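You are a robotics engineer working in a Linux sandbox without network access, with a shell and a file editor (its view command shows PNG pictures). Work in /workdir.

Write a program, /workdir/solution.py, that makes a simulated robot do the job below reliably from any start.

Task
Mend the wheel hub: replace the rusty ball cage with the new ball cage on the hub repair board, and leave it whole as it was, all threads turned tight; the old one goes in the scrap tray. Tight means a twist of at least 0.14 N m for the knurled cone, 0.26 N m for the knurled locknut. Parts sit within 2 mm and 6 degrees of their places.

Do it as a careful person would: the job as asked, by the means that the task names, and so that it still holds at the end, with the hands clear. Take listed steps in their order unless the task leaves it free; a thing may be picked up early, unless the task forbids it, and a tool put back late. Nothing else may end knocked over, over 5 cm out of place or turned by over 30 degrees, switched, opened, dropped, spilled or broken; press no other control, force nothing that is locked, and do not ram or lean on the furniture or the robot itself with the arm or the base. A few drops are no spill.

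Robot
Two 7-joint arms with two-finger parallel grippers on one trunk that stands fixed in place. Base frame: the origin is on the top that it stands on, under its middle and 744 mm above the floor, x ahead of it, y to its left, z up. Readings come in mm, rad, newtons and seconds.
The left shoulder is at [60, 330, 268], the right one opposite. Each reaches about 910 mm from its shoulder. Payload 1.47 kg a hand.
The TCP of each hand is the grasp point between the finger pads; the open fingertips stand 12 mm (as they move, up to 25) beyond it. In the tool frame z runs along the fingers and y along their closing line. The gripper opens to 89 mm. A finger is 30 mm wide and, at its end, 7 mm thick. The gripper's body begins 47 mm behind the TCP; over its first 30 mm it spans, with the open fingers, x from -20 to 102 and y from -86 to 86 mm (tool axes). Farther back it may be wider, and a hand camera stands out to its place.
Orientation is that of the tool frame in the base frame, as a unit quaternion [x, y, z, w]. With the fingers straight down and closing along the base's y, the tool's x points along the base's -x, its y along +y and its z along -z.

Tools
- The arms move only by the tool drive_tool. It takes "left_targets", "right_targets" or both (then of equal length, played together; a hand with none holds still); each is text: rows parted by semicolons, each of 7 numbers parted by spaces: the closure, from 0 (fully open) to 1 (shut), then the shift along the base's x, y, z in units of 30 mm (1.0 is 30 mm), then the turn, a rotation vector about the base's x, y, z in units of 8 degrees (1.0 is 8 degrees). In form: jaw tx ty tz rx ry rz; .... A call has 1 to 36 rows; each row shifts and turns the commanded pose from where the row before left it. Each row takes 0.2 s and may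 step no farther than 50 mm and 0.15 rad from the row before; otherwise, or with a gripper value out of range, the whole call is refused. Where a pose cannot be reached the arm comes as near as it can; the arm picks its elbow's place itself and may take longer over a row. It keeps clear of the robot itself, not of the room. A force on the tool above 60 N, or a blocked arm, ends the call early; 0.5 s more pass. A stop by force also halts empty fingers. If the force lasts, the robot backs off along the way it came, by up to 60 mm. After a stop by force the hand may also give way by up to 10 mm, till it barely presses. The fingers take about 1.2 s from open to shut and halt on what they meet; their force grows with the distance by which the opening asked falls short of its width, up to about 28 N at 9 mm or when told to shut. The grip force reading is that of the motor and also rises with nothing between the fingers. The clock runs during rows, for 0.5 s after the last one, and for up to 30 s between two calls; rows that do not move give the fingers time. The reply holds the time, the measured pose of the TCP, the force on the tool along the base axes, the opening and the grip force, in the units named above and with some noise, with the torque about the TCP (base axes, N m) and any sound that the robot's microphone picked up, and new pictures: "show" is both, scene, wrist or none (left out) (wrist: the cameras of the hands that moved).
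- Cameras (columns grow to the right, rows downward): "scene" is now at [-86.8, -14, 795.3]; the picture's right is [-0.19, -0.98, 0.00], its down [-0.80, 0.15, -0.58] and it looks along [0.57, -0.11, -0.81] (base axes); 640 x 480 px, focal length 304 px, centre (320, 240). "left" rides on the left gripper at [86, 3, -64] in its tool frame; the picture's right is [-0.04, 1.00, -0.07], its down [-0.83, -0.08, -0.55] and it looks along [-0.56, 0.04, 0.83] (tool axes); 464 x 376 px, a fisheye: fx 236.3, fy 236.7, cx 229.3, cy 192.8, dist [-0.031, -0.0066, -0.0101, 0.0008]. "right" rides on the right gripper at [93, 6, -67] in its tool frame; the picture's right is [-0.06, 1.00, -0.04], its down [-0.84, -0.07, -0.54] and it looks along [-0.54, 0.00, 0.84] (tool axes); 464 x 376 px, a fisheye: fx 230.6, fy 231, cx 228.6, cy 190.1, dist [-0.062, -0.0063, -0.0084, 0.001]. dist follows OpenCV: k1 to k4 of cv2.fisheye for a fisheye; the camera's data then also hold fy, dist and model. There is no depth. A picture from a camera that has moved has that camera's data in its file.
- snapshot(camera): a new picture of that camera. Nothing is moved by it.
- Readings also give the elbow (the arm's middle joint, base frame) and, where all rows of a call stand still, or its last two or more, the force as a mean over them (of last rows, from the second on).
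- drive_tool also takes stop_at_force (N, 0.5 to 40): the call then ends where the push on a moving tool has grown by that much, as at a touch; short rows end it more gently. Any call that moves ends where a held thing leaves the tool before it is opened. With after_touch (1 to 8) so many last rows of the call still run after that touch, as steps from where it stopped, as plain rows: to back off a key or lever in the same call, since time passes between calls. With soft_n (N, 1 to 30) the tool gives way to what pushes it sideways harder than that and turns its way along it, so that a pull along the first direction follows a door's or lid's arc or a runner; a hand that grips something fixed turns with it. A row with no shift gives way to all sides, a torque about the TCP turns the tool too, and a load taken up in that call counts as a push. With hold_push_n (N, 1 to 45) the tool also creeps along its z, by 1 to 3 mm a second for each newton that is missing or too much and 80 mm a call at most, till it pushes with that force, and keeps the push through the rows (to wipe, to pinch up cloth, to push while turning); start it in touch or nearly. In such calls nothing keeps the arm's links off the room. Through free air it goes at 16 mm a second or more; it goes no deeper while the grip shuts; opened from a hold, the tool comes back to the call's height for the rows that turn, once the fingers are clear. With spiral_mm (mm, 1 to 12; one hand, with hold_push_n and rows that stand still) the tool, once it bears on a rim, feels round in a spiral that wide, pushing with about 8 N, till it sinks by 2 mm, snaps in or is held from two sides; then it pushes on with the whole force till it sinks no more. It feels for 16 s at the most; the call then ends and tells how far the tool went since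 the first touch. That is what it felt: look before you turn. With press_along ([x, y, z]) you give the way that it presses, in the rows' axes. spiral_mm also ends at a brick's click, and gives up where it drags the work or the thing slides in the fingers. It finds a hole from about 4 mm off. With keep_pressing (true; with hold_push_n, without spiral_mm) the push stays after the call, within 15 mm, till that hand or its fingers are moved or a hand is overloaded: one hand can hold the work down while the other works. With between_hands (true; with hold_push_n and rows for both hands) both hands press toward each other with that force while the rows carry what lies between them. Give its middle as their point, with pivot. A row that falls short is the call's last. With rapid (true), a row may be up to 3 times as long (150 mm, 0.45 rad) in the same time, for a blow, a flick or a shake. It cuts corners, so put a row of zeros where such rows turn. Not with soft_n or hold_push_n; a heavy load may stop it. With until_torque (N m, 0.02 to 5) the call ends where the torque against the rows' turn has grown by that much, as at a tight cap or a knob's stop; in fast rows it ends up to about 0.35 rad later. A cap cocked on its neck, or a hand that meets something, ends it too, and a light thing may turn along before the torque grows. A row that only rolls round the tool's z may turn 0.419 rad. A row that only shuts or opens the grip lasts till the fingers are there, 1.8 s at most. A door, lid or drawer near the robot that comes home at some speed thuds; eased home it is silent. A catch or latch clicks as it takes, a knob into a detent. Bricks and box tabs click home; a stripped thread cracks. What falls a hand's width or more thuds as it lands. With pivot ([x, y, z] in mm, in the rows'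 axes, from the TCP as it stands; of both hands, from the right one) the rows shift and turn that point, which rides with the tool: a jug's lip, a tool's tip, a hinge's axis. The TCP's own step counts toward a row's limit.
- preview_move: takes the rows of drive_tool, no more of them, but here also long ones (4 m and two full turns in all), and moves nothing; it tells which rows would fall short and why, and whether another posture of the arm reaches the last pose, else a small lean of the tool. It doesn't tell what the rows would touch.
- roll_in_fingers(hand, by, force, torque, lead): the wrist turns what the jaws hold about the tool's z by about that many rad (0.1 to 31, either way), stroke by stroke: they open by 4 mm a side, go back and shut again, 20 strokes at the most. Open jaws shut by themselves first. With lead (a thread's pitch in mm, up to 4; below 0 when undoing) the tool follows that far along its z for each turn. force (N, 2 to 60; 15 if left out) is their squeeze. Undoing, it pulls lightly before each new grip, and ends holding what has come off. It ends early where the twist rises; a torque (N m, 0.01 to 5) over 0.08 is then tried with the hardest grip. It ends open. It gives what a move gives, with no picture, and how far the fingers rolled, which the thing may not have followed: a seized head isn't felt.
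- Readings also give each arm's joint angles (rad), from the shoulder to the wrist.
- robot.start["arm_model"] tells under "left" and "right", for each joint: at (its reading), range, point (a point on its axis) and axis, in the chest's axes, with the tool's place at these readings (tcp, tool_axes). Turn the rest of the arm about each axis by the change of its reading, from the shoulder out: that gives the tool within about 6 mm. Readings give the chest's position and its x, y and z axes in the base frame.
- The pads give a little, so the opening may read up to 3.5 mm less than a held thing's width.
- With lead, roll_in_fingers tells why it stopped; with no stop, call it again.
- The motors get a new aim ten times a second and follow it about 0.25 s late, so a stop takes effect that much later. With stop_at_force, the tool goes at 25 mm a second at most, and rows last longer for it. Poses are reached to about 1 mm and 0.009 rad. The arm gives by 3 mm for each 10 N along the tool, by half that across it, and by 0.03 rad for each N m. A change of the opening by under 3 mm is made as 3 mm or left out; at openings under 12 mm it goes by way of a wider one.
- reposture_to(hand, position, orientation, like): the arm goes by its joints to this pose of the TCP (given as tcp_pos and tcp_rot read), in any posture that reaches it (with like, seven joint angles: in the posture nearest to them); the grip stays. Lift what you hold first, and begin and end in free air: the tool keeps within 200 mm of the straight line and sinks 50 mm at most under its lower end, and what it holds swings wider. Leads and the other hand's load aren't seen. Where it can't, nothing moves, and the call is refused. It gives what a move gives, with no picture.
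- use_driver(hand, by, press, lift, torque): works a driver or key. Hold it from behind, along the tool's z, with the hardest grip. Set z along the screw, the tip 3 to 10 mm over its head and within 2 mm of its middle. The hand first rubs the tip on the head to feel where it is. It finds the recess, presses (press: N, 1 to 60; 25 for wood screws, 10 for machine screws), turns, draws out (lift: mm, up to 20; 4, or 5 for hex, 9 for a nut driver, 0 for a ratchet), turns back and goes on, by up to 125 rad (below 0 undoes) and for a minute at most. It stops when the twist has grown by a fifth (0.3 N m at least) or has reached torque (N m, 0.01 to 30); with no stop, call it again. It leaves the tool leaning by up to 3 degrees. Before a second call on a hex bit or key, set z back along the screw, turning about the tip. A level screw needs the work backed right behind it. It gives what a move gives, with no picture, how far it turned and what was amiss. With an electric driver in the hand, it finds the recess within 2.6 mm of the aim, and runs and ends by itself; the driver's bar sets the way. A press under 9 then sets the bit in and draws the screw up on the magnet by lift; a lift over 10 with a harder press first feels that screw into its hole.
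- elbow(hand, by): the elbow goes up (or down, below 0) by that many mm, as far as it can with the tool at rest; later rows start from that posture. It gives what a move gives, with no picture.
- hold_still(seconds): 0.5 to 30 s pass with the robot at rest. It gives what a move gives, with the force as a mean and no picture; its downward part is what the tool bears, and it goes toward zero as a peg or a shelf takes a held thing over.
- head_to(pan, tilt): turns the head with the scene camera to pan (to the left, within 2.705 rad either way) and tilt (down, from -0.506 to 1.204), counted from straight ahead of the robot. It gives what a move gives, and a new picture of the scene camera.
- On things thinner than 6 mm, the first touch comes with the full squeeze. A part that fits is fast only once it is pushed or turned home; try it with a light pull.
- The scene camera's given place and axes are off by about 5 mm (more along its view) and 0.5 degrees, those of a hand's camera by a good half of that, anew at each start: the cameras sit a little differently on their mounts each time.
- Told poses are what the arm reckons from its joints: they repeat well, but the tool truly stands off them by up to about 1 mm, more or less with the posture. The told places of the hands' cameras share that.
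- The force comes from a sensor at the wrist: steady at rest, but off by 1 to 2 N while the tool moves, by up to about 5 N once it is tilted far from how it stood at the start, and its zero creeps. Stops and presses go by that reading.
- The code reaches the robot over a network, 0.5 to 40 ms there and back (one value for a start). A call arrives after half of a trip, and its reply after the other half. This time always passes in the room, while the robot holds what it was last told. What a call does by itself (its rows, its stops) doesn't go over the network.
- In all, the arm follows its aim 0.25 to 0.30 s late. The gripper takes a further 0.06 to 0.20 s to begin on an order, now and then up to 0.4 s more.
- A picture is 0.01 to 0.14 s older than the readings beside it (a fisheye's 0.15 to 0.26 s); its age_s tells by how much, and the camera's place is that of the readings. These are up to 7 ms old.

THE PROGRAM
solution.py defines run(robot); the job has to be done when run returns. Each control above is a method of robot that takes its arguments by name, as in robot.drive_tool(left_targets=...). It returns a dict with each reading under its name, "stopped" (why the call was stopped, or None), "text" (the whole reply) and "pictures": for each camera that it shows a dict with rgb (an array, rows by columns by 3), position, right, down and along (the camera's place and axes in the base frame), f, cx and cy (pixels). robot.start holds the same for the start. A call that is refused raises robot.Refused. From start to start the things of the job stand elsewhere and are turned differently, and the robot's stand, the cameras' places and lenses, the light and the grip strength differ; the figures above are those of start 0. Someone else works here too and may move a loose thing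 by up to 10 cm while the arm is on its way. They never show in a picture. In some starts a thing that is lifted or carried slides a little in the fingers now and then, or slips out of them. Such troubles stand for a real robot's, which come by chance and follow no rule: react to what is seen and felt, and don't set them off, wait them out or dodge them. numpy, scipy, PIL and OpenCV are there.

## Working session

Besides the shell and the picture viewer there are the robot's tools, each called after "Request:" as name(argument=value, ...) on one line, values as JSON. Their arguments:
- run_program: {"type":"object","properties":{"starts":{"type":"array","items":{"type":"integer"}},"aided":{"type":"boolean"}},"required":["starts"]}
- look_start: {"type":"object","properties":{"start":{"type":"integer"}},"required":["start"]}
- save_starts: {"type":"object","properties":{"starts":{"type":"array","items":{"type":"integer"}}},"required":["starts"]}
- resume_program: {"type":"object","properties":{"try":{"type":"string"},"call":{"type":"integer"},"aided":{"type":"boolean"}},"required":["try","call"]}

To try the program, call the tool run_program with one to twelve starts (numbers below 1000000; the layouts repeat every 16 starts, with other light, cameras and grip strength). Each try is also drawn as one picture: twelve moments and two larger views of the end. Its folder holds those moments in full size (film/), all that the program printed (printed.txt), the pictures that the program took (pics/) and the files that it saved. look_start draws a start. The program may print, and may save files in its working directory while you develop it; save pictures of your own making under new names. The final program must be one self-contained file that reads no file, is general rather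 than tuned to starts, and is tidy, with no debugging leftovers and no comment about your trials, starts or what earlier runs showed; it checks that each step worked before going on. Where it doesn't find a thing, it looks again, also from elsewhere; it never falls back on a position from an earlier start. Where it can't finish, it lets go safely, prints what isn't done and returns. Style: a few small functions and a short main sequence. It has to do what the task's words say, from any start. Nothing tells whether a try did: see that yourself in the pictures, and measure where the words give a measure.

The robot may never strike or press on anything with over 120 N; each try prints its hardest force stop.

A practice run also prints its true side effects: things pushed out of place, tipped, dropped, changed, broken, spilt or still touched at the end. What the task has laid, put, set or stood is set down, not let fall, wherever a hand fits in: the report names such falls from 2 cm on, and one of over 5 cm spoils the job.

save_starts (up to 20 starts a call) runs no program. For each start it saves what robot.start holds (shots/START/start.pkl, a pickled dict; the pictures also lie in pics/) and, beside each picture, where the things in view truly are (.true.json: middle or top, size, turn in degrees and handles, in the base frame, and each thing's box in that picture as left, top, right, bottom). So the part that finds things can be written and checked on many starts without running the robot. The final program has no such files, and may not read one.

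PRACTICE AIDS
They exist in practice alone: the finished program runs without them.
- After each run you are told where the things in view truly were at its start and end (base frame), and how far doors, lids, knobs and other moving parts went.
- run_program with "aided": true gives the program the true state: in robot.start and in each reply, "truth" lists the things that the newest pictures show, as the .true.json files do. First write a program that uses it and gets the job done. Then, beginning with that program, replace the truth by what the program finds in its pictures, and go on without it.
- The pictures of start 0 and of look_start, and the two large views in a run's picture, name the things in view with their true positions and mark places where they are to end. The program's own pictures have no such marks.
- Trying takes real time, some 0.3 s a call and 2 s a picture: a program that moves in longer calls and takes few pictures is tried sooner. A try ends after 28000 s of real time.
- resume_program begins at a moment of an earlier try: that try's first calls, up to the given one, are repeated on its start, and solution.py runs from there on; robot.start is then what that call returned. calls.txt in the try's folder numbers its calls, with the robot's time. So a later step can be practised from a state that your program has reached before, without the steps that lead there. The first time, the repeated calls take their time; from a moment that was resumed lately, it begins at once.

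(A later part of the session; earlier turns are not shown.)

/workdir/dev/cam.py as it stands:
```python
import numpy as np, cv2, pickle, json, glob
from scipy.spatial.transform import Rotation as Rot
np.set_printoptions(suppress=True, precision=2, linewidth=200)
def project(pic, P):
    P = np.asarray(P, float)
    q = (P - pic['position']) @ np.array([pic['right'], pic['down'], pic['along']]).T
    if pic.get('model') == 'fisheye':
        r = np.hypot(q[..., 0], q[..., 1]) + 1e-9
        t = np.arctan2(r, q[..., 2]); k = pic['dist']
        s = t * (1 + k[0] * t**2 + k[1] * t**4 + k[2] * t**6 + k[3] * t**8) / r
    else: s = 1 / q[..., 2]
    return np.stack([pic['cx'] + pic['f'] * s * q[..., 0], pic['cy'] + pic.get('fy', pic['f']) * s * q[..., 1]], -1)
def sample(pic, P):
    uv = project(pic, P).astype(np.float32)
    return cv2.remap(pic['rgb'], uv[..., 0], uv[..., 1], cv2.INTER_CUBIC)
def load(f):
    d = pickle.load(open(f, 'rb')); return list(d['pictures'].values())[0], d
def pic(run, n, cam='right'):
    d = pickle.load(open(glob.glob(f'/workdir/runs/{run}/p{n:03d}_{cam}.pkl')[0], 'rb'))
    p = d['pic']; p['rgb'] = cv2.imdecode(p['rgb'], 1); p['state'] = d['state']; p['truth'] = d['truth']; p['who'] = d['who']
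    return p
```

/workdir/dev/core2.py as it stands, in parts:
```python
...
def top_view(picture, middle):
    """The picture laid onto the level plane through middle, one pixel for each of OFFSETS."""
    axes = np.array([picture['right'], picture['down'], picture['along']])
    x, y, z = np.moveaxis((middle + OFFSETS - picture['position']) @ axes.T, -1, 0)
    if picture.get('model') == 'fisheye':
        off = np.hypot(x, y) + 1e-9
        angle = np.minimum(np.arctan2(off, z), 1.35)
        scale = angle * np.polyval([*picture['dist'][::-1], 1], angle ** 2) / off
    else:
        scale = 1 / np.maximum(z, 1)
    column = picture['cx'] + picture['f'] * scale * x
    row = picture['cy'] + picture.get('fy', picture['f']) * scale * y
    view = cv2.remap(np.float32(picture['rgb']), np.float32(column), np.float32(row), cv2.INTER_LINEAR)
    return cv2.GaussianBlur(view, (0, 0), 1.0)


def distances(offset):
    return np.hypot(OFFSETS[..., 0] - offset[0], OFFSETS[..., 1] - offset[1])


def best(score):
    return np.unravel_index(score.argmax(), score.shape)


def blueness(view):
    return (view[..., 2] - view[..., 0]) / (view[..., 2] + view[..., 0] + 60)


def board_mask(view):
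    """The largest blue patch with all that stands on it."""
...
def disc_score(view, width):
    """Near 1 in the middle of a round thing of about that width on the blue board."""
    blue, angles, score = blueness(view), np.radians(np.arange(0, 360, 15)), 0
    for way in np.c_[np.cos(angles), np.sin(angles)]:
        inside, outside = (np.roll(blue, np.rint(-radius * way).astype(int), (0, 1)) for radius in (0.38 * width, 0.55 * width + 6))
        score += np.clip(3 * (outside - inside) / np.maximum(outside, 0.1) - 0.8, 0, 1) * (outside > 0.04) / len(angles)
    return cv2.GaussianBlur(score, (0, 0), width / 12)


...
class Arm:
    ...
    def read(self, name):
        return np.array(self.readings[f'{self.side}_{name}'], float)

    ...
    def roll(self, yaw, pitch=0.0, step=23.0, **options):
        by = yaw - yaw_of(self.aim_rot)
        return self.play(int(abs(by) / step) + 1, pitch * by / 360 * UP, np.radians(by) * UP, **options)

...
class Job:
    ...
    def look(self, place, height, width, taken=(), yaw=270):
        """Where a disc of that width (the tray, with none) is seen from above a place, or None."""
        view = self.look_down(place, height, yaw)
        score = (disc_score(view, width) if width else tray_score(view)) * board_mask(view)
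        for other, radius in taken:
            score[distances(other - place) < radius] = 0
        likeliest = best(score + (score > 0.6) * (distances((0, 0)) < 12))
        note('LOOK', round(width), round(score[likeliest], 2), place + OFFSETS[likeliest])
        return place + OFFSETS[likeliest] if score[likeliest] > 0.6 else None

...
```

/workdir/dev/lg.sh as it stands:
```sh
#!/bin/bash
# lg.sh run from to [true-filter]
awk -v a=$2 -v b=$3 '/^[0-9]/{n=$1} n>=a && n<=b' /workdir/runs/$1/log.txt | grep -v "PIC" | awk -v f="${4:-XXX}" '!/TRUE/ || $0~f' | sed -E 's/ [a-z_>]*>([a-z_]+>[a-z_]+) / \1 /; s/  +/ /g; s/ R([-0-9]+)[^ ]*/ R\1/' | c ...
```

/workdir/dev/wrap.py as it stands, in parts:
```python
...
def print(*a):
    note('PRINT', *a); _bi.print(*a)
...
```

View /tmp/m.png

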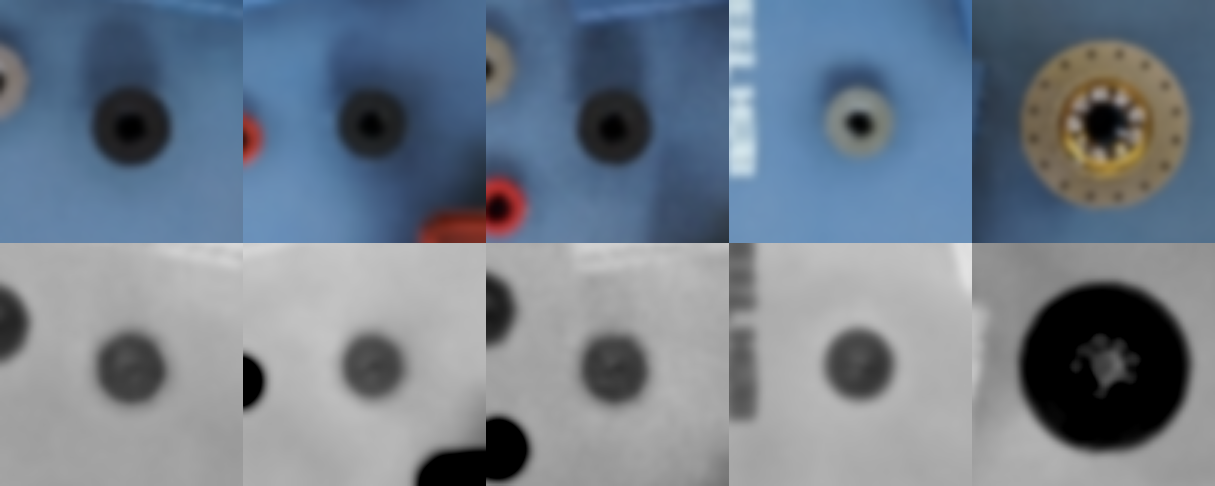

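```bash
cd /workdir && cat > /tmp/v.py <<'E'
import sys,re,glob; sys.path.insert(0,'dev')
from cam import *
import core2 as C
def score(view,width,rin,er):
    blue, angles, score = C.blueness(view), np.radians(np.arange(0, 360, 15)), 0
    inn=cv2.erode(blue,np.ones((er,er)))
    for way in np.c_[np.cos(angles), np.sin(angles)]:
        inside, outside = (np.roll(b, np.rint(-radius * way).astype(int), (0, 1)) for b,radius in ((inn,rin(width)), (blue,0.55 * width + 6)))
        score += np.clip(3 * (outside - inside) / np.maximum(outside, 0.1) - 0.8, 0, 1) * (outside > 0.04) / len(angles)
    return cv2.GaussianBlur(score, (0, 0), width / 12)
V=[(lambda w:.38*w,1),(lambda w:.38*w,3),(lambda w:.42*w-2.5,1),(lambda w:.42*w-3.5,1)]
res={}
for r in glob.glob('runs/01[67]_*'):
    L=open(r+'/log.txt').read()
    for n,who,w,x,y in re.findall(r'(\d+) PIC right (\S+)\n(?:    TRUE.*\n)*# LOOK (\d+) \S+ \[ *(\S+) +(\S+)',L):
        w=int(w)
        if not w: continue
        p=pic(r[5:],int(n)); xy=np.array([float(x),float(y)])
        T=[t for t in p['truth'] if 'centre' in t and np.linalg.norm(t['centre'][:2]-xy)<12 and ((t['name']=='hub shell')==(w>40)) and 'stand' not in t['name'] and 'board' not in t['name']]
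        if not T: print('none',r,n,who); continue
        t=T[0]; c=np.array([*xy,t['centre'][2]+t['size'][2]/2-(5 if w>40 else 0)]); v=C.top_view(p,c); m=C.board_mask(v); d=C.distances((0,0))
        far=d>25
        for u in p['truth']:
            if 'centre' in u and any(k in u['name'] for k in('cage','knurl','spacer')) and w<40: far&=C.distances(np.array(u['centre'])-c)>20
        res.setdefault(t['name'],[]).append([[ (s*(d<8)).max(),(s*far).max()] for s in (score(v,w,*a)*m for a in V)])
for k,a in res.items():
    a=np.array(a); print(k,len(a),'true min',a[:,:,0].min(0),'mean',a[:,:,0].mean(0),'other max',a[:,:,1].max(0),'mean',a[:,:,1].mean(0))
E
python /tmp/v.py
```

```text
none runs/016_start20 245 find_part>find>look>look_down>view
none runs/016_start20 248 find_part>find>look>look_down>view
none runs/016_start20 251 find_part>find>look>look_down>view
none runs/016_start20 254 find_part>find>look>look_down>view
none runs/016_start20 257 find_part>find>look>look_down>view
none runs/016_start20 291 find_part>find>look>look_down>view
none runs/016_start20 294 find_part>find>look>look_down>view
none runs/016_start20 297 find_part>find>look>look_down>view
none runs/016_start20 300 find_part>find>look>look_down>view
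none runs/016_start20 303 find_part>find>look>look_down>view
none runs/016_start24 53 find_part>find>look>look_down>view
none runs/016_start24 56 find_part>find>look>look_down>view
none runs/016_start24 59 find_part>find>look>look_down>view
none runs/016_start24 62 find_part>find>look>look_down>view
none runs/016_start24 65 find_part>find>look>look_down>view
none runs/016_start24 68 find_part>find>look>look_down>view
none runs/016_start24 71 find_part>find>look>look_down>view
none runs/016_start24 93 find_part>find>look>look_down>view
none runs/016_start24 96 find_part>find>look>look_down>view
none runs/016_start24 99 find_part>find>look>look_down>view
none runs/016_start24 102 find_part>find>look>look_down>view
none runs/016_start24 105 find_part>find>look>look_down>view
none runs/016_start24 108 find_part>find>look>look_down>view
none runs/016_start24 111 find_part>find>look>look_down>view
none runs/016_start24 114 find_part>find>look>look_down>view
hub shell 39 true min [0.83 0.84 0.83 0.84] mean [0.9  0.92 0.9  0.92] other max [0.66 0.66 0.66 0.67] mean [0.5  0.52 0.51 0.52]
ball cage 23 true min [0.96 0.98 0.98 0.98] mean [0.98 0.99 0.99 1.  ] other max [0.83 0.88 0.84 0.84] mean [0.64 0.69 0.69 0.72]
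knurled cone 3 true min [0.74 0.88 0.87 0.93] mean [0.76 0.9  0.9  0.95] other max [0.93 0.98 0.98 0.99] mean [0.92 0.97 0.97 0.99]
axle spacer 3 true min [1. 1. 1. 1.] mean [1. 1. 1. 1.] other max [1. 1. 1. 1.] mean [0.99 0.99 0.99 0.99]
knurled locknut 3 true min [0.9  0.97 0.98 1.  ] mean [0.92 0.97 0.99 1.  ] other max [0.97 0.99 1.   1.  ] mean [0.95 0.99 0.99 1.  ]
```

```bash
cd /workdir && grep LOOK runs/016_start24/log.txt | cut -c3-60 | tr '\n' ';'; echo; grep LOOK runs/016_start20/log.txt | cut -c3-60 | tr '\n' ';'; cat > /tmp/v2.py <<'E'
exec(open('/tmp/v.py').read().split('res={}')[0])
out=[]
for r in sorted(glob.glob('runs/01[67]_*')):
    L=open(r+'/log.txt').read()
    for n,who,w,x,y in re.findall(r'(\d+) PIC right (\S+)\n(?:    TRUE.*\n)*# LOOK (\d+) \S+ \[ *(\S+) +(\S+)',L):
        w=int(w)
        if not 0<w<40: continue
        p=pic(r[5:],int(n)); c=np.array([*p['position'][:2],15]); v=C.top_view(p,c); m=C.board_mask(v); far=m.copy()
        for u in p['truth']:
            if 'centre' in u and any(k in u['name'] for k in('cage','knurl','spacer')): far&=C.distances(np.array(u['centre'])-c)>20
        s=score(v,w,*V[2])*far; i,j=C.best(s)
        if s.max()>.55:
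            crop=cv2.resize(np.pad(v,((50,50),(50,50),(0,0)))[i:i+100,j:j+100],None,fx=1.4,fy=1.4); cv2.putText(crop,'%.2f d%d'%(s.max(),np.hypot(i-300,j-300)),(2,12),0,.45,(255,255,0)); out.append((s.max(),crop))
out.sort(key=lambda a:-a[0]); ims=[o[1] for o in out][:36]; print(len(out)); ims+=[ims[0]*0]*(36-len(ims))
cv2.imwrite('/tmp/m.png',np.clip(np.vstack([np.hstack(ims[i:i+9]) for i in range(0,36,9)]),0,255)[...,::-1].astype(np.uint8))
E
python /tmp/v2.py
```

```text
LOOK 52 0.83 [ 321.54 -250.82    0.  ];LOOK 52 0.91 [ 323.54 -250.82    0.  ];LOOK 52 0.91 [ 320.54 -256.82    0.  ];LOOK 28 0.98 [ 505.04 -308.82    0.  ];LOOK 28 0.98 [ 504.04 -308.82    0.  ];LOOK 52 0.93 [ 321.04 -253.82    0.  ];LOOK 52 0.93 [ 322.04 -253.82    0.  ];LOOK 26 0.63 [ 497.54 -372.82    0.  ];LOOK 26 0.59 [ 271.54 -244.82    0.  ];LOOK 26 0.52 [ 568.54 -369.82    0.  ];LOOK 26 0.66 [ 388.54 -365.82    0.  ];LOOK 26 0.52 [ 567.54 -183.82    0.  ];LOOK 26 0.51 [ 562.54 -185.82    0.  ];LOOK 26 0.56 [ 457.54 -300.82    0.  ];LOOK 52 0.93 [ 321.54 -253.82    0.  ];LOOK 52 0.93 [ 322.54 -253.82    0.  ];LOOK 26 0.67 [ 508.04 -370.82    0.  ];LOOK 26 0.6 [ 292.04 -208.82    0.  ];LOOK 26 0.54 [ 268.04 -323.82    0.  ];LOOK 26 0.52 [ 558.04 -191.82    0.  ];LOOK 26 0.64 [ 438.04 -371.82    0.  ];LOOK 26 0.52 [ 565.04 -183.82    0.  ];LOOK 26 0.53 [ 282.04 -254.82    0.  ];LOOK 26 0.55 [ 448.04 -298.82    0.  ];
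LOOK 52 0.82 [ 346.07 -198.07    0.  ];LOOK 52 0.93 [ 348.07 -197.07    0.  ];LOOK 52 0.93 [ 352.07 -197.07    0.  ];LOOK 26 0.98 [ 570.07 -211.07    0.  ];LOOK 26 0.98 [ 568.07 -211.07    0.  ];LOOK 52 0.93 [ 350.65 -199.7     0.  ];LOOK 52 0.92 [ 351.65 -199.7     0.  ];LOOK 26 0.48 [ 534.15 -268.7     0.  ];LOOK 26 0.5 [ 532.15 -267.7     0.  ];LOOK 26 0.49 [ 474.15 -260.7     0.  ];LOOK 26 0.5 [ 535.15 -264.7     0.  ];LOOK 26 0.5 [ 479.15 -253.7     0.  ];LOOK 52 0.93 [ 351.35 -199.54    0.  ];LOOK 52 0.92 [ 351.35 -199.54    0.  ];LOOK 26 0.48 [ 535.35 -269.54    0.  ];LOOK 26 0.5 [ 531.35 -267.54    0.  ];LOOK 26 0.49 [ 474.35 -259.54    0.  ];LOOK 26 0.5 [ 535.35 -264.54    0.  ];LOOK 26 0.58 [ 441.35 -253.54    0.  ];53
```

View /tmp/m.png

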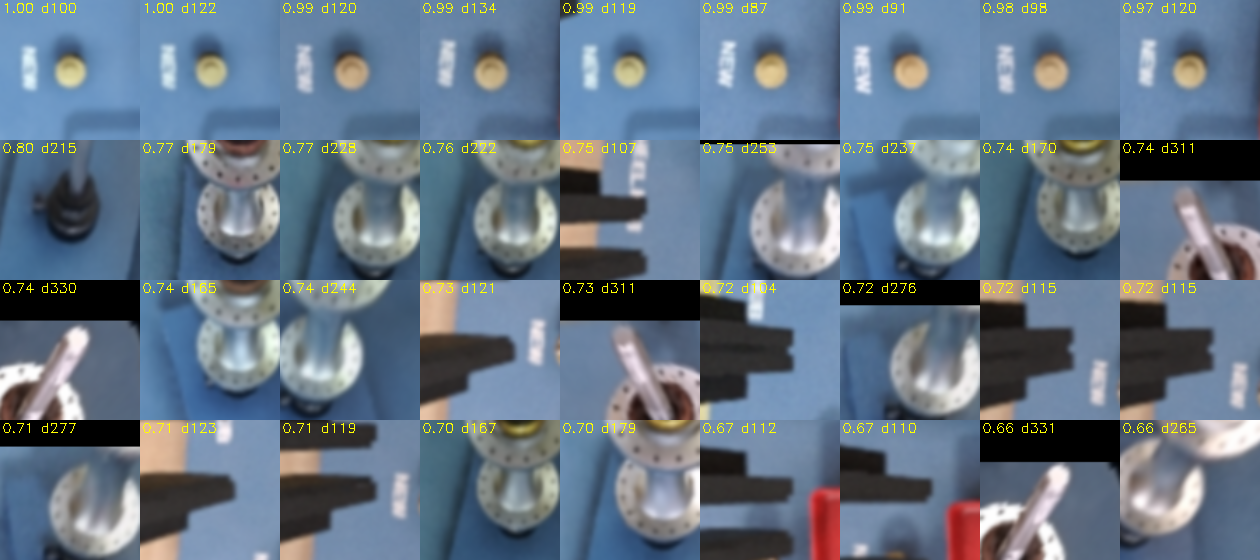

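```bash
cd /workdir && sed -i 's/for radius in (0.38 \* width, 0.55 \* width + 6))/for radius in (0.42 * width - 3, 0.55 * width + 6))/; s/(score > 0.6) \*/(score > 0.65) */; s/score\[likeliest\] > 0.6 else/score[likeliest] > 0.65 else/' dev/core2.py && grep -n "0.65\|0.42 \*" dev/core2.py && cat dev/core2.py dev/wrap.py > solution.py
```

```text
98:        inside, outside = (np.roll(blue, np.rint(-radius * way).astype(int), (0, 1)) for radius in (0.42 * width - 3, 0.55 * width + 6))
217:        likeliest = best(score + (score > 0.65) * (distances((0, 0)) < 12))
219:        return place + OFFSETS[likeliest] if score[likeliest] > 0.65 else None
```

Request:
run_program(starts=[33,40,28,20,19,21,23,25,26,27,29,30], aided=true)

```text
start 33: the program ran to its end; ended at 9 s after 6 calls; force stops 0; side effects: none; picture: runs/018_start33/film.png
truly, at the start (base frame, mm): ball cage middle [508.0, -258.0, 22.0], turned 173.0 degrees; hub shell middle [320.0, -238.0, 86.0], turned -13.0 degrees; ball cage middle [320.0, -238.0, 119.0], turned -13.0 degrees; knurled cone middle [320.0, -238.0, 124.0], turned -13.0 degrees; knurled locknut middle [320.0, -238.0, 142.0], turned -13.0 degrees; overhaul scrap top [495.0, -128.0, 12.0], turned -177.0 degrees; wheel hub leaflet middle [319.0, 87.0, 126.0], turned 4.0 degrees; scrap tray middle [495.0, -128.0, 22.0], turned -177.0 degrees; axle stand middle [320.0, -238.0, 80.0], turned -13.0 degrees; hub repair board middle [369.0, -217.0, 20.0], turned 1.0 degrees
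truly, at the end (base frame, mm): ball cage middle [508.0, -258.0, 22.0], turned 173.0 degrees; hub shell middle [320.0, -238.0, 86.0], turned -13.0 degrees; ball cage middle [320.0, -238.0, 119.0], turned -13.0 degrees; knurled cone middle [320.0, -238.0, 124.0], turned -13.0 degrees; knurled locknut middle [320.0, -238.0, 142.0], turned -13.0 degrees; overhaul scrap top [495.0, -128.0, 12.0], turned -177.0 degrees; wheel hub leaflet middle [319.0, 87.0, 126.0], turned 4.0 degrees; scrap tray middle [495.0, -128.0, 22.0], turned -177.0 degrees; axle stand middle [320.0, -238.0, 80.0], turned -13.0 degrees; hub repair board middle [369.0, -217.0, 20.0], turned 1.0 degrees
Trouble: the right hand does not get to [ 400. -330.  315.].
Not done: the right hand does not get to [ 400. -330.  315.], and the steps after that.

start 40: the program ran to its end; ended at 1212 s after 703 calls; force stops 0; side effects: none; picture: runs/018_start40/film.png
truly, at the start (base frame, mm): ball cage middle [507.0, -309.0, 22.0], turned -5.0 degrees; hub shell middle [323.0, -254.0, 97.0], turned 1.0 degrees; ball cage middle [323.0, -254.0, 134.0], turned 1.0 degrees; knurled cone middle [323.0, -254.0, 140.0], turned 1.0 degrees; knurled locknut middle [323.0, -254.0, 160.0], turned 1.0 degrees; overhaul scrap top [513.0, -226.0, 13.0], turned -178.0 degrees; axle stand middle [323.0, -254.0, 90.0], turned 1.0 degrees; wheel hub leaflet middle [408.0, 77.0, 129.0], turned -5.0 degrees; hub repair board middle [373.0, -253.0, 20.0], turned -5.0 degrees; scrap tray middle [513.0, -226.0, 24.0], turned -178.0 degrees
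truly, at the end (base frame, mm): ball cage middle [324.0, -258.0, 61.0], turned -7.0 degrees; hub shell middle [324.0, -257.0, 97.0], turned 0.0 degrees; knurled cone middle [324.0, -258.0, 140.0], turned 132.0 degrees; knurled locknut middle [324.0, -258.0, 160.0], turned -129.0 degrees; rusty ball cage middle [514.0, -228.0, 17.0], turned 72.0 degrees; overhaul scrap top [514.0, -229.0, 13.0], turned -178.0 degrees; axle stand middle [324.0, -258.0, 90.0], turned 1.0 degrees; hub repair board middle [373.0, -256.0, 20.0], turned -5.0 degrees; wheel hub leaflet middle [408.0, 77.0, 129.0], turned -5.0 degrees; scrap tray middle [514.0, -229.0, 24.0], turned -178.0 degrees; bicycle bell middle [253.0, 428.0, 43.0], turned 43.0 degrees
The hub is mended.

start 28: the program ran to its end; ended at 1062 s after 590 calls; force stops 0; side effects: none; picture: runs/018_start28/film.png
truly, at the start (base frame, mm): hub shell middle [290.0, -219.0, 85.0], turned -4.0 degrees; ball cage middle [531.0, -230.0, 20.0], turned 21.0 degrees; axle spacer middle [290.0, -219.0, 133.0], turned -4.0 degrees; knurled cone middle [290.0, -219.0, 123.0], turned 74.0 degrees; knurled locknut middle [290.0, -219.0, 140.0], turned -4.0 degrees; rusty ball cage middle [290.0, -219.0, 117.0], turned -4.0 degrees; overhaul scrap top [437.0, -114.0, 11.0], turned -13.0 degrees; wheel hub leaflet middle [369.0, 74.0, 132.0], turned 3.0 degrees; scrap tray middle [437.0, -114.0, 22.0], turned -13.0 degrees; hub repair board middle [385.0, -192.0, 19.0], turned 3.0 degrees; axle stand middle [290.0, -219.0, 78.0], turned -4.0 degrees; folded blue t-shirt middle [791.0, -30.0, 45.0]; folded blue t-shirt middle [791.0, -35.0, 24.0]; folded blue t-shirt middle [796.0, -28.0, 4.0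]
truly, at the end (base frame, mm): hub shell middle [291.0, -222.0, 85.0], turned -5.0 degrees; ball cage middle [291.0, -222.0, 117.0], turned 69.0 degrees; axle spacer middle [291.0, -222.0, 133.0], turned -14.0 degrees; knurled cone middle [291.0, -222.0, 122.0], turned 19.0 degrees; knurled locknut middle [291.0, -222.0, 140.0], turned -12.0 degrees; rusty ball cage middle [439.0, -118.0, 14.0], turned -6.0 degrees; overhaul scrap top [438.0, -115.0, 11.0], turned -13.0 degrees; wheel hub leaflet middle [369.0, 74.0, 132.0], turned 3.0 degrees; axle stand middle [291.0, -222.0, 78.0], turned -5.0 degrees; hub repair board middle [386.0, -194.0, 19.0], turned 3.0 degrees; scrap tray middle [438.0, -115.0, 22.0], turned -13.0 degrees
The hub is mended.

start 20: the program ran to its end; ended at 992 s after 587 calls; force stops 0; side effects: none; picture: runs/018_start20/film.png
truly, at the start (base frame, mm): hub shell middle [350.0, -197.0, 95.0], turned -7.0 degrees; ball cage middle [567.0, -210.0, 25.0], turned 4.0 degrees; axle spacer middle [350.0, -197.0, 147.0], turned -7.0 degrees; knurled cone middle [350.0, -197.0, 136.0], turned 116.0 degrees; knurled locknut middle [350.0, -197.0, 157.0], turned 80.0 degrees; rusty ball cage middle [350.0, -197.0, 130.0], turned -7.0 degrees; overhaul scrap top [496.0, -309.0, 15.0], turned 82.0 degrees; wheel hub leaflet middle [355.0, 154.0, 123.0], turned 3.0 degrees; scrap tray middle [496.0, -309.0, 24.0], turned 82.0 degrees; axle stand middle [350.0, -197.0, 87.0], turned -7.0 degrees; hub repair board middle [419.0, -177.0, 23.0], turned 5.0 degrees; folded blue t-shirt middle [804.0, 27.0, 48.0]
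truly, at the end (base frame, mm): hub shell middle [351.0, -198.0, 95.0], turned -8.0 degrees; ball cage middle [351.0, -198.0, 130.0], turned 56.0 degrees; axle spacer middle [451.0, -156.0, 20.0], turned 90.0 degrees; knurled cone middle [351.0, -199.0, 135.0], turned 79.0 degrees; knurled locknut middle [458.0, -210.0, 15.0], turned 58.0 degrees; rusty ball cage middle [500.0, -318.0, 18.0], turned -8.0 degrees; overhaul scrap top [497.0, -310.0, 15.0], turned 83.0 degrees; wheel hub leaflet middle [355.0, 154.0, 123.0], turned 3.0 degrees; scrap tray middle [497.0, -310.0, 24.0], turned 83.0 degrees; axle stand middle [351.0, -199.0, 87.0], turned -7.0 degrees; hub repair board middle [420.0, -178.0, 23.0], turned 5.0 degrees
Trouble: the right hand does not get to [ 451. -158.  188.].
Trouble: the spacer does not go onto the axle.
Trouble: the spacer does not go onto the axle.
Not done: put on the spacer, and the steps after that.

start 19: the program ran to its end; ended at 970 s after 574 calls; force stops 0; side effects: none; picture: runs/018_start19/film.png
truly, at the start (base frame, mm): hub shell middle [331.0, -211.0, 95.0], turned 15.0 degrees; ball cage middle [558.0, -239.0, 25.0], turned 0.0 degrees; knurled cone middle [331.0, -211.0, 135.0], turned 110.0 degrees; knurled locknut middle [331.0, -211.0, 154.0], turned 15.0 degrees; overhaul scrap top [533.0, -123.0, 15.0], turned -159.0 degrees; wheel hub leaflet middle [354.0, 101.0, 137.0], turned 7.0 degrees; axle stand middle [331.0, -211.0, 87.0], turned 15.0 degrees; hub repair board middle [416.0, -193.0, 23.0], turned 0.0 degrees
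truly, at the end (base frame, mm): hub shell middle [332.0, -214.0, 95.0], turned 14.0 degrees; ball cage middle [332.0, -214.0, 129.0], turned 49.0 degrees; knurled cone middle [332.0, -214.0, 135.0], turned -161.0 degrees; knurled locknut middle [332.0, -214.0, 154.0], turned 43.0 degrees; rusty ball cage middle [535.0, -128.0, 19.0], turned 13.0 degrees; overhaul scrap top [534.0, -125.0, 15.0], turned -159.0 degrees; wheel hub leaflet middle [354.0, 101.0, 137.0], turned 7.0 degrees; axle stand middle [332.0, -214.0, 87.0], turned 15.0 degrees; hub repair board middle [417.0, -195.0, 23.0], turned 0.0 degrees; scrap tray middle [534.0, -125.0, 25.0], turned -159.0 degrees
The hub is mended.

start 21: the program ran to its end; ended at 1070 s after 634 calls; force stops 0; side effects: none; picture: runs/018_start21/film.png
truly, at the start (base frame, mm): ball cage middle [520.0, -218.0, 22.0], turned 6.0 degrees; hub shell middle [335.0, -230.0, 91.0], turned 4.0 degrees; ball cage middle [335.0, -230.0, 125.0], turned 4.0 degrees; axle spacer middle [335.0, -230.0, 142.0], turned 4.0 degrees; knurled cone middle [335.0, -230.0, 131.0], turned 4.0 degrees; knurled locknut middle [335.0, -230.0, 150.0], turned -151.0 degrees; overhaul scrap top [451.0, -136.0, 13.0], turned -142.0 degrees; wheel hub leaflet middle [361.0, 131.0, 137.0], turned -2.0 degrees; scrap tray middle [451.0, -136.0, 22.0], turned -142.0 degrees; hub repair board middle [385.0, -195.0, 20.0], turned 8.0 degrees; axle stand middle [335.0, -230.0, 84.0], turned 4.0 degrees; folded blue t-shirt middle [788.0, 0.0, 48.0]; folded blue t-shirt middle [792.0, -4.0, 28.0]
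truly, at the end (base frame, mm): ball cage middle [336.0, -233.0, 57.0], turned 5.0 degrees; hub shell middle [336.0, -233.0, 91.0], turned 1.0 degrees; ball cage middle [336.0, -233.0, 125.0], turned -36.0 degrees; axle spacer middle [336.0, -233.0, 141.0], turned 69.0 degrees; knurled cone middle [336.0, -233.0, 131.0], turned -60.0 degrees; knurled locknut middle [336.0, -233.0, 149.0], turned 127.0 degrees; rusty ball cage middle [450.0, -137.0, 16.0], turned 74.0 degrees; overhaul scrap top [452.0, -136.0, 13.0], turned -143.0 degrees; wheel hub leaflet middle [361.0, 131.0, 137.0], turned -2.0 degrees; axle stand middle [336.0, -233.0, 84.0], turned 4.0 degrees; hub repair board middle [386.0, -196.0, 20.0], turned 8.0 degrees; scrap tray middle [452.0, -136.0, 22.0], turned -143.0 degrees
The hub is mended.

start 23: the program ran to its end; ended at 1173 s after 673 calls; force stops 0; side effects: none; picture: runs/018_start23/film.png
truly, at the start (base frame, mm): ball cage middle [564.0, -197.0, 20.0], turned 5.0 degrees; hub shell middle [351.0, -202.0, 94.0], turned -7.0 degrees; ball cage middle [351.0, -202.0, 130.0], turned -7.0 degrees; axle spacer middle [351.0, -202.0, 147.0], turned -7.0 degrees; knurled cone middle [351.0, -202.0, 136.0], turned -7.0 degrees; knurled locknut middle [351.0, -202.0, 157.0], turned 75.0 degrees; overhaul scrap top [550.0, -111.0, 10.0], turned 34.0 degrees; wheel hub leaflet middle [389.0, 134.0, 119.0], turned 19.0 degrees; axle stand middle [351.0, -202.0, 86.0], turned -7.0 degrees; hub repair board middle [425.0, -165.0, 18.0], turned 5.0 degrees; scrap tray middle [550.0, -111.0, 21.0], turned 34.0 degrees
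truly, at the end (base frame, mm): ball cage middle [351.0, -203.0, 57.0], turned 4.0 degrees; hub shell middle [351.0, -202.0, 94.0], turned -9.0 degrees; ball cage middle [351.0, -203.0, 130.0], turned -11.0 degrees; axle spacer middle [351.0, -203.0, 147.0], turned 50.0 degrees; knurled cone middle [351.0, -203.0, 136.0], turned 92.0 degrees; knurled locknut middle [351.0, -203.0, 156.0], turned 64.0 degrees; rusty ball cage middle [548.0, -112.0, 14.0], turned 63.0 degrees; overhaul scrap top [551.0, -111.0, 10.0], turned 34.0 degrees; wheel hub leaflet middle [389.0, 134.0, 119.0], turned 19.0 degrees; axle stand middle [351.0, -203.0, 86.0], turned -8.0 degrees; hub repair board middle [426.0, -166.0, 18.0], turned 5.0 degrees; scrap tray middle [551.0, -111.0, 21.0], turned 34.0 degrees
The hub is mended.

start 25: the program ran to its end; ended at 1037 s after 644 calls; force stops 0; side effects: none; picture: runs/018_start25/film.png
truly, at the start (base frame, mm): ball cage middle [539.0, -189.0, 22.0], turned 7.0 degrees; hub shell middle [342.0, -173.0, 93.0], turned 9.0 degrees; ball cage middle [342.0, -173.0, 128.0], turned 9.0 degrees; axle spacer middle [342.0, -173.0, 145.0], turned 9.0 degrees; knurled cone middle [342.0, -173.0, 134.0], turned 9.0 degrees; knurled locknut middle [342.0, -173.0, 153.0], turned 9.0 degrees; overhaul scrap top [522.0, -84.0, 13.0], turned 121.0 degrees; scrap tray middle [522.0, -84.0, 23.0], turned 121.0 degrees; wheel hub leaflet middle [316.0, 143.0, 121.0], turned 20.0 degrees; hub repair board middle [403.0, -162.0, 20.0], turned 7.0 degrees; folded blue t-shirt middle [784.0, 49.0, 48.0]; axle stand middle [342.0, -173.0, 86.0], turned 9.0 degrees; folded blue t-shirt middle [781.0, 44.0, 28.0]; folded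 blue t-shirt middle [789.0, 47.0, 8.0]
truly, at the end (base frame, mm): ball cage middle [342.0, -176.0, 58.0], turned 5.0 degrees; hub shell middle [342.0, -176.0, 93.0], turned 11.0 degrees; ball cage middle [342.0, -176.0, 128.0], turned 11.0 degrees; axle spacer middle [343.0, -176.0, 145.0], turned 79.0 degrees; knurled cone middle [342.0, -176.0, 134.0], turned 90.0 degrees; knurled locknut middle [342.0, -176.0, 153.0], turned -6.0 degrees; rusty ball cage middle [522.0, -85.0, 17.0], turned 79.0 degrees; overhaul scrap top [523.0, -84.0, 13.0], turned 121.0 degrees; wheel hub leaflet middle [316.0, 143.0, 121.0], turned 20.0 degrees; axle stand middle [342.0, -176.0, 86.0], turned 10.0 degrees; hub repair board middle [404.0, -163.0, 20.0], turned 7.0 degrees; scrap tray middle [523.0, -84.0, 23.0], turned 121.0 degrees
The hub is mended.

start 26: the program ran to its end; ended at 1261 s after 857 calls; force stops 0; side effects: none; picture: runs/018_start26/film.png
truly, at the start (base frame, mm): ball cage middle [565.0, -239.0, 15.0], turned -9.0 degrees; hub shell middle [332.0, -214.0, 80.0], turned -4.0 degrees; ball cage middle [332.0, -214.0, 112.0], turned -4.0 degrees; axle spacer middle [332.0, -214.0, 128.0], turned -4.0 degrees; knurled cone middle [332.0, -214.0, 117.0], turned -4.0 degrees; knurled locknut middle [332.0, -214.0, 136.0], turned 146.0 degrees; overhaul scrap top [555.0, -306.0, 6.0], turned -8.0 degrees; wheel hub leaflet middle [311.0, 60.0, 114.0], turned -3.0 degrees; scrap tray middle [555.0, -306.0, 15.0], turned -8.0 degrees; axle stand middle [332.0, -214.0, 73.0], turned -4.0 degrees; hub repair board middle [427.0, -195.0, 13.0], turned 0.0 degrees
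truly, at the end (base frame, mm): ball cage middle [334.0, -219.0, 47.0], turned -150.0 degrees; hub shell middle [334.0, -219.0, 80.0], turned -2.0 degrees; axle spacer middle [334.0, -219.0, 128.0], turned 40.0 degrees; knurled cone middle [334.0, -219.0, 117.0], turned 138.0 degrees; knurled locknut middle [358.0, -48.0, -6.0], turned -28.0 degrees; rusty ball cage middle [557.0, -310.0, 9.0], turned 63.0 degrees; overhaul scrap top [555.0, -315.0, 6.0], turned -6.0 degrees; axle stand middle [334.0, -219.0, 73.0], turned -2.0 degrees; scrap tray middle [555.0, -315.0, 15.0], turned -6.0 degrees; wheel hub leaflet middle [311.0, 60.0, 114.0], turned -3.0 degrees; hub repair board middle [428.0, -197.0, 13.0], turned 0.0 degrees
Trouble: the fingers do not get hold of the cone.
Trouble: the right hand does not get to [ 333. -217.  169.].
Trouble: the locknut is not on the axle.
Trouble: the locknut is not on the axle.
Not done: put on the locknut, and the steps after that.

start 27: the program ran to its end; ended at 883 s after 563 calls; force stops 0; side effects: none; picture: runs/018_start27/film.png
truly, at the start (base frame, mm): hub shell middle [362.0, -230.0, 95.0], turned -6.0 degrees; ball cage middle [568.0, -258.0, 26.0], turned -1.0 degrees; axle spacer middle [362.0, -230.0, 146.0], turned -6.0 degrees; knurled cone middle [362.0, -230.0, 135.0], turned -6.0 degrees; knurled locknut middle [362.0, -230.0, 155.0], turned -128.0 degrees; rusty ball cage middle [362.0, -230.0, 130.0], turned -6.0 degrees; overhaul scrap top [553.0, -163.0, 16.0], turned -82.0 degrees; wheel hub leaflet middle [412.0, 118.0, 140.0], turned -1.0 degrees; axle stand middle [362.0, -230.0, 88.0], turned -6.0 degrees; hub repair board middle [422.0, -209.0, 24.0],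 turned -1.0 degrees; scrap tray middle [553.0, -163.0, 27.0], turned -82.0 degrees
truly, at the end (base frame, mm): hub shell middle [364.0, -233.0, 95.0], turned -6.0 degrees; ball cage middle [363.0, -233.0, 129.0], turned 53.0 degrees; knurled cone middle [363.0, -233.0, 135.0], turned 22.0 degrees; knurled locknut middle [363.0, -233.0, 154.0], turned 14.0 degrees; rusty ball cage middle [554.0, -169.0, 20.0], turned -6.0 degrees; overhaul scrap top [554.0, -165.0, 16.0], turned -82.0 degrees; axle stand middle [363.0, -233.0, 88.0], turned -6.0 degrees; wheel hub leaflet middle [412.0, 118.0, 140.0], turned -1.0 degrees; hub repair board middle [423.0, -210.0, 24.0], turned -1.0 degrees; scrap tray middle [554.0, -165.0, 27.0], turned -82.0 degrees
The hub is mended.

start 29: the program ran to its end; ended at 886 s after 554 calls; force stops 0; side effects: none; picture: runs/018_start29/film.png
truly, at the start (base frame, mm): hub shell middle [360.0, -217.0, 91.0], turned -16.0 degrees; ball cage middle [560.0, -250.0, 24.0], turned 19.0 degrees; knurled cone middle [360.0, -217.0, 130.0], turned -16.0 degrees; knurled locknut middle [360.0, -217.0, 148.0], turned -16.0 degrees; rusty ball cage middle [360.0, -217.0, 125.0], turned -16.0 degrees; overhaul scrap top [531.0, -136.0, 14.0], turned -94.0 degrees; wheel hub leaflet middle [391.0, 151.0, 125.0], turned -9.0 degrees; scrap tray middle [531.0, -136.0, 24.0], turned -94.0 degrees; hub repair board middle [416.0, -203.0, 23.0], turned 0.0 degrees; axle stand middle [360.0, -217.0, 84.0], turned -16.0 degrees
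truly, at the end (base frame, mm): hub shell middle [362.0, -219.0, 91.0], turned -14.0 degrees; ball cage middle [362.0, -220.0, 125.0], turned 77.0 degrees; knurled cone middle [361.0, -220.0, 130.0], turned 47.0 degrees; knurled locknut middle [361.0, -220.0, 149.0], turned 33.0 degrees; rusty ball cage middle [530.0, -145.0, 18.0], turned -18.0 degrees; overhaul scrap top [532.0, -137.0, 14.0], turned -94.0 degrees; axle stand middle [361.0, -220.0, 84.0], turned -16.0 degrees; wheel hub leaflet middle [391.0, 151.0, 125.0], turned -9.0 degrees; hub repair board middle [417.0, -205.0, 23.0], turned 0.0 degrees; scrap tray middle [532.0, -137.0, 24.0], turned -94.0 degrees
The hub is mended.

start 30: the program ran to its end; ended at 986 s after 614 calls; force stops 0; side effects: none; picture: runs/018_start30/film.png
truly, at the start (base frame, mm): hub shell middle [319.0, -221.0, 86.0], turned -17.0 degrees; ball cage middle [546.0, -244.0, 20.0], turned 167.0 degrees; knurled cone middle [319.0, -221.0, 124.0], turned 125.0 degrees; knurled locknut middle [319.0, -221.0, 142.0], turned -71.0 degrees; rusty ball cage middle [319.0, -221.0, 119.0], turned -17.0 degrees; overhaul scrap top [554.0, -135.0, 11.0], turned 104.0 degrees; wheel hub leaflet middle [425.0, 81.0, 125.0], turned 9.0 degrees; axle stand middle [319.0, -221.0, 79.0], turned -17.0 degrees; hub repair board middle [412.0, -202.0, 18.0], turned 0.0 degrees; scrap tray middle [554.0, -135.0, 22.0], turned 104.0 degrees
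truly, at the end (base frame, mm): hub shell middle [319.0, -225.0, 86.0], turned -19.0 degrees; ball cage middle [320.0, -225.0, 118.0], turned -172.0 degrees; knurled cone middle [320.0, -225.0, 124.0], turned 31.0 degrees; knurled locknut middle [320.0, -225.0, 142.0], turned 6.0 degrees; rusty ball cage middle [553.0, -144.0, 15.0], turned -23.0 degrees; overhaul scrap top [555.0, -137.0, 11.0], turned 104.0 degrees; axle stand middle [320.0, -225.0, 79.0], turned -17.0 degrees; wheel hub leaflet middle [425.0, 81.0, 125.0], turned 9.0 degrees; hub repair board middle [413.0, -204.0, 18.0], turned 0.0 degrees; scrap tray middle [555.0, -137.0, 22.0], turned 104.0 degrees
Trouble: the fingers do not get hold of the cone.
The hub is mended.
```

```bash
cd /workdir; cut -c1-260 runs/018_start33/log.txt | grep -v TRUE; echo; for s in 20 26 30; do echo == $s; grep -B1 "PRINT" <(grep -v TRUE runs/018_start$s/log.txt) | cut -c1-200; done
```

```text
1 1s rest>move 351.4,-520.7,343.3 R-0.1,0,0 F0,0,0 T0 g88.8/0.1  
2 6s rest>move 373.3,-434.3,341.1 R-81.9,0.1,0.1 F-0.1,0,-0.1 T0 g88.8/0.1  
3 6s rest>move 373.3,-434.1,341.2 R-81.9,0.1,0.1 F0,0.1,-0.1 T0 g88.8/0  
# PRINT Trouble: the right hand does not get to [ 400. -330.  315.].
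4 7s let_go>jaws 373.3,-434.1,341.2 R-81.9,0.1,0.1 F-0.1,0.1,0 T0 g88.8/0  
5 8s let_go>rest>move 373.3,-434.2,341.2 R-81.9,0.1,0.1 F-0.2,0.1,0 T0 g88.8/0.2  
6 9s let_go>rest>move 373.3,-434.1,341.2 R-81.9,0.1,0.1 F-0.1,0.2,0 T0 g88.8/0.2  
# PRINT Not done: the right hand does not get to [ 400. -330.  315.], and the steps after that.

== 20
447 684s put_on>bring>rise>move 450.4,-158.9,179.9 R157.3,0.2,0.1 F0.4,-0.1,-0.3 T0.01 g0/22.4  row 6: the held thing left the tool; the commanded pose is now the measured one
# PRINT Trouble: the right hand does not get to [ 451. -158.  188.].
--
506 829s put_on>bring>slide_on 350.7,-196.2,188.6 R178.7,0.3,-0.2 F-1.1,1.1,6 T0.01 g17.6/28.2 hold_push_n=6 spiral_mm=4 press_along=[0, 0, -1] the right tool went since the first touch: [1.3, 0.4, 0.
# PRINT Trouble: the spacer does not go onto the axle.
--
572 972s put_on>bring>slide_on 342.3,-195.8,167.1 R179.8,-0.2,0.3 F-1.1,-0.4,1.7 T0 g17.6/28.3 hold_push_n=6 spiral_mm=4 press_along=[0, 0, -1] the right tool went since the first touch: [-5.3, 1.3, -
# PRINT Trouble: the spacer does not go onto the axle.
--
587 992s let_go>rest>reposture reposture_to 399.9,-329.9,339.1 R-179.7,-0,0.1 F0.7,0.6,-0.2 T0.01 g39.6/0.1  
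# PRINT Not done: put on the spacer, and the steps after that.
== 26
426 659s put_on>bring>fetch>check_grip>jaws 434.3,-173.3,32 R158.3,0.2,-0.2 F0.1,0.1,-0.1 T-0.01 g30.8/0.1  
# PRINT Trouble: the fingers do not get hold of the cone.
--
618 958s put_on>bring>move 333.8,-217.2,193.3 R179.8,0.2,-0 F0.2,0.1,0.3 T-0.01 g0/21.8  heard: thud | row 9: the held thing left the tool; the commanded pose is now the measured one
# PRINT Trouble: the right hand does not get to [ 333. -217.  169.].
--
732 1101s put_on>run_down>grip_level>stack_top>move 333.6,-218,159.8 R180,0.1,-0.1 F-0.4,0.5,0.4 T-0.01 g12.4/0.1  
# PRINT Trouble: the locknut is not on the axle.
--
849 1247s put_on>run_down>grip_level>stack_top>move 334.5,-218.8,158.3 R179.9,0.1,-0.1 F-0.1,0.7,0.2 T-0.01 g12.4/0  
# PRINT Trouble: the locknut is not on the axle.
--
857 1261s let_go>free_stand>move LEFT 346.5,179,408.6 R55.3,0,-40.1 F0.1,0.6,1.2 T-0.05 g0/22.6  
# PRINT Not done: put on the locknut, and the steps after that.
== 30
351 526s put_on>bring>fetch>check_grip>jaws 410.1,-162.3,37.1 R168.5,0.1,-0.1 F-0.2,-0.5,-0.5 T-0.01 g31.8/0  
# PRINT Trouble: the fingers do not get hold of the cone.
--
614 986s let_go>free_stand>move LEFT 347.7,179.2,409.2 R53.3,0.2,-39.8 F0.3,0,-0.1 T0 g0/20  
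# PRINT The hub is mended.
```

```bash
cd /workdir && dev/lg.sh 018_start20 438 449 spacer 170; echo ...; dev/lg.sh 018_start20 484 512 spacer 330 | cut -c1-330
```

```text
438 672s hover>move 451,-158,52.8 R-112 F0.5,0.3,0.4 T0.01 g32.1/0 
439 673s pinch>jaws 450.9,-158.1,52.5 R-112 F0.5,0,-0.3 T0.01 g32.1/0 
440 674s pinch>roll 450.9,-158.1,52.6 R-112 F0.4,0.2,-0.1 T0.01 g32.1/0.1 
441 676s fetch>pinch 451,-158,35 R-112 F-0.4,-0.3,2.8 T0.03 g32.1/0 saf=4 
442 677s pinch>jaws 450.9,-158,35.4 R-112 F0.5,0.2,0.8 T0.01 g18.1/28.3 
443 678s pinch>jaws 450.7,-157.9,35.1 R-112 F0.3,0.3,0.2 T0.02 g30.8/0.1 
444 680s pinch>roll 450.1,-157.9,35.2 R157 F0.6,0.4,0 T0.01 g31.2/0 
445 680s fetch>pinch 450.8,-157.9,35.2 R157 F0.3,0.1,-0.2 T0.01 g31.2/0 saf=4 
446 682s pinch>jaws 450.8,-157.9,35.6 R157 F0.8,0.3,0.5 T0.01 g18.1/27.8 
447 684s rise>move 450.4,-158.9,179.9 R157 F0.4,-0.1,-0.3 T0.01 g0/22.4 row 6: the held thing left the tool; the commanded pose is now the measured one
 TRUE axle spacer 447 -159 20 yaw 66.0 tilt 90
# PRINT Trouble: the right hand does not get to [ 451. -158. 188.].
448 685s let_go>jaws 450.1,-159,179.9 R157 F0.5,0.2,0.2 T0.01 g8/0.1 
449 686s rest>move 449.9,-159.1,284.6 R157 F0.3,0.2,-0.2 T0.01 g8/0 
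...
# LOOK 18 0.98 [ 447.87 -158.99 0. ]
485 740s hover>move 448.8,-159.4,212.1 R-113 F0.6,0.5,-0.1 T0 g32.1/0.1 
486 741s hover>move 448.1,-159,51.9 R-112 F0.3,0.4,-0.1 T0.01 g32.1/0.2 
487 742s pinch>jaws 448.1,-159.1,52.4 R-112 F0.8,0.3,0.1 T0.01 g32.1/0 
488 743s pinch>roll 448.1,-159.1,52.4 R-112 F0.5,0.5,0.3 T0.01 g32.1/0 
489 744s fetch>pinch 448,-159.2,35 R-112 F-0.6,-0.4,1.8 T-0.01 g32.1/0.1 saf=4 
490 746s pinch>jaws 448.1,-159.2,35.2 R-112 F1.2,0.1,0.7 T0.01 g8/27.9 
 TRUE axle spacer 448 -159 20 yaw 68.0 tilt 90
491 747s pinch>jaws 448.1,-159.2,35.1 R-112 F0.5,0.4,0.1 T0.01 g30.8/0.1 
 TRUE axle spacer 449 -157 20 yaw 67.0 tilt 90
492 749s pinch>roll 448,-159,35.2 R157 F0.5,0,0.2 T0.01 g30.8/0.1 
493 750s fetch>pinch 448,-159,35.1 R157 F0.4,0.1,0.2 T0.01 g30.8/0 saf=4 
494 751s pinch>jaws 448.1,-158.9,35.4 R157 F0.7,0.4,0.8 T0.02 g17.6/27.7 
 TRUE axle spacer 448 -159 20 yaw 67.0 tilt 90
495 753s rise>move 448.4,-159.3,212.2 R157 F0.7,0.3,-0.3 T0.01 g17.6/27.8 
 TRUE axle spacer 448 -159 196 yaw 68.0 tilt 90
496 754s bring>move 349.7,-199.2,211.3 R180 F0.6,0.5,0 T0.01 g17.6/27.9 
 TRUE axle spacer 349 -199 195 yaw 89.0 tilt 90
497 755s hover>move 351.1,-199.4,211.2 R179 F0.8,0.5,-0.2 T0.01 g17.6/27.8 
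 TRUE axle spacer 351 -199 195 yaw 89.0 tilt 90
498 756s hover>move 350.8,-198.9,196.4 R179 F0.4,-0.1,0 T0.01 g17.6/28.1 
 TRUE axle spacer 350 -199 180 yaw 89.0 tilt 90
499 758s slide_on>feel 350.9,-199.1,188.9 R179 F0.5,0.5,0.6 T0.02 g17.6/28.3 saf=3.0 row 7: TOUCH
 TRUE axle spacer 351 -199 173 yaw 90.0 tilt 90
# SLIDE spacer to top 0.6 to seat 22.2
500 775s bring>slide_on 350.9,-199.4,188.9 R-178 F1.9,-2.2,7 T0.02 g17.6/27.5 hold_push_n=6 spiral_mm=4 press_along=[0, 0, -1] the right tool went since the first touch: [-0.5, -0.6, 0.0]
 TRUE axle spacer 351 -199 173 yaw 91.0 tilt 90
501 776s slide_on>feel 349.5,-199.2,188.8 R-179 F0.8,0.3,0.5 T0.01 g17.6/28 saf=3.0 row 3: TOUCH
 TRUE axle spacer 349 -199 173 yaw 91.0 tilt 90
# SLIDE spacer to top 0.5 to seat 22.1
502 793s bring>slide_on 348.8,-197.7,188.7 R-179 F-2.1,-1.2,6.8 T0 g17.6/27.9 hold_push_n=6 spiral_mm=4 press_along=[0, 0, -1] the right tool went since the first touch: [-0.7, 1.3, 0.0]
 TRUE axle spacer 348 -198 173 yaw 90.0 tilt 90
503 794s slide_on>feel 348.8,-197.7,188.7 R-179 F0.6,0.6,0.3 T0.01 g17.6/28.3 saf=3.0 row 3: TOUCH
# SLIDE spacer to top 0.4 to seat 22.0
504 811s bring>slide_on 348.7,-197,188.6 R179 F-2.1,-0.9,6.6 T0 g17.6/27.9 hold_push_n=6 spiral_mm=4 press_along=[0, 0, -1] the right tool went since the first touch: [-0.6, 0.7, 0.0]
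 TRUE axle spacer 348 -197 173 yaw 90.0 tilt 90
505 812s slide_on>feel 348.8,-196.8,188.6 R179 F0.4,0.6,0.6 T0.01 g17.6/27.6 saf=3.0 row 3: TOUCH
 TRUE axle spacer 348 -197 173 yaw 91.0 tilt 90
# SLIDE spacer to top 0.3 to seat 21.9
506 829s bring>slide_on 350.7,-196.2,188.6 R178 F-1.1,1.1,6 T0.01 g17.6/28.2 hold_push_n=6 spiral_mm=4 press_along=[0, 0, -1] the right tool went since the first touch: [1.3, 0.4, 0.0]
 TRUE axle spacer 350 -196 173 yaw 89.0 tilt 90
# PRINT Trouble: the spacer does not go onto the axle.
507 831s lift>feel 349.9,-196.4,197.6 R179 F0.6,0.4,0.2 T0.01 g17.6/27.2 saf=8 
 TRUE axle spacer 349 -197 182 yaw 90.0 tilt 90
508 831s rise>move 348.9,-197.1,209.3 R179 F0.8,0.1,0 T0 g17.6/28.1 
 TRUE axle spacer 348 -197 193 yaw 91.0 tilt 90
509 832s rise>move 347.8,-197.8,226.2 R179 F0.7,0.2,-0.2 T0.01 g17.6/28 
 TRUE axle spacer 347 -198 210 yaw 91.0 tilt 90
510 833s free_spot>move 350.1,-199.2,226.2 R179 F0.5,0.7,0.1 T0.02 g17.6/28 
 TRUE axle spacer 350 -199 210 yaw 91.0 tilt 90
# SPOT [101. 40. 0.] 37.984497
```

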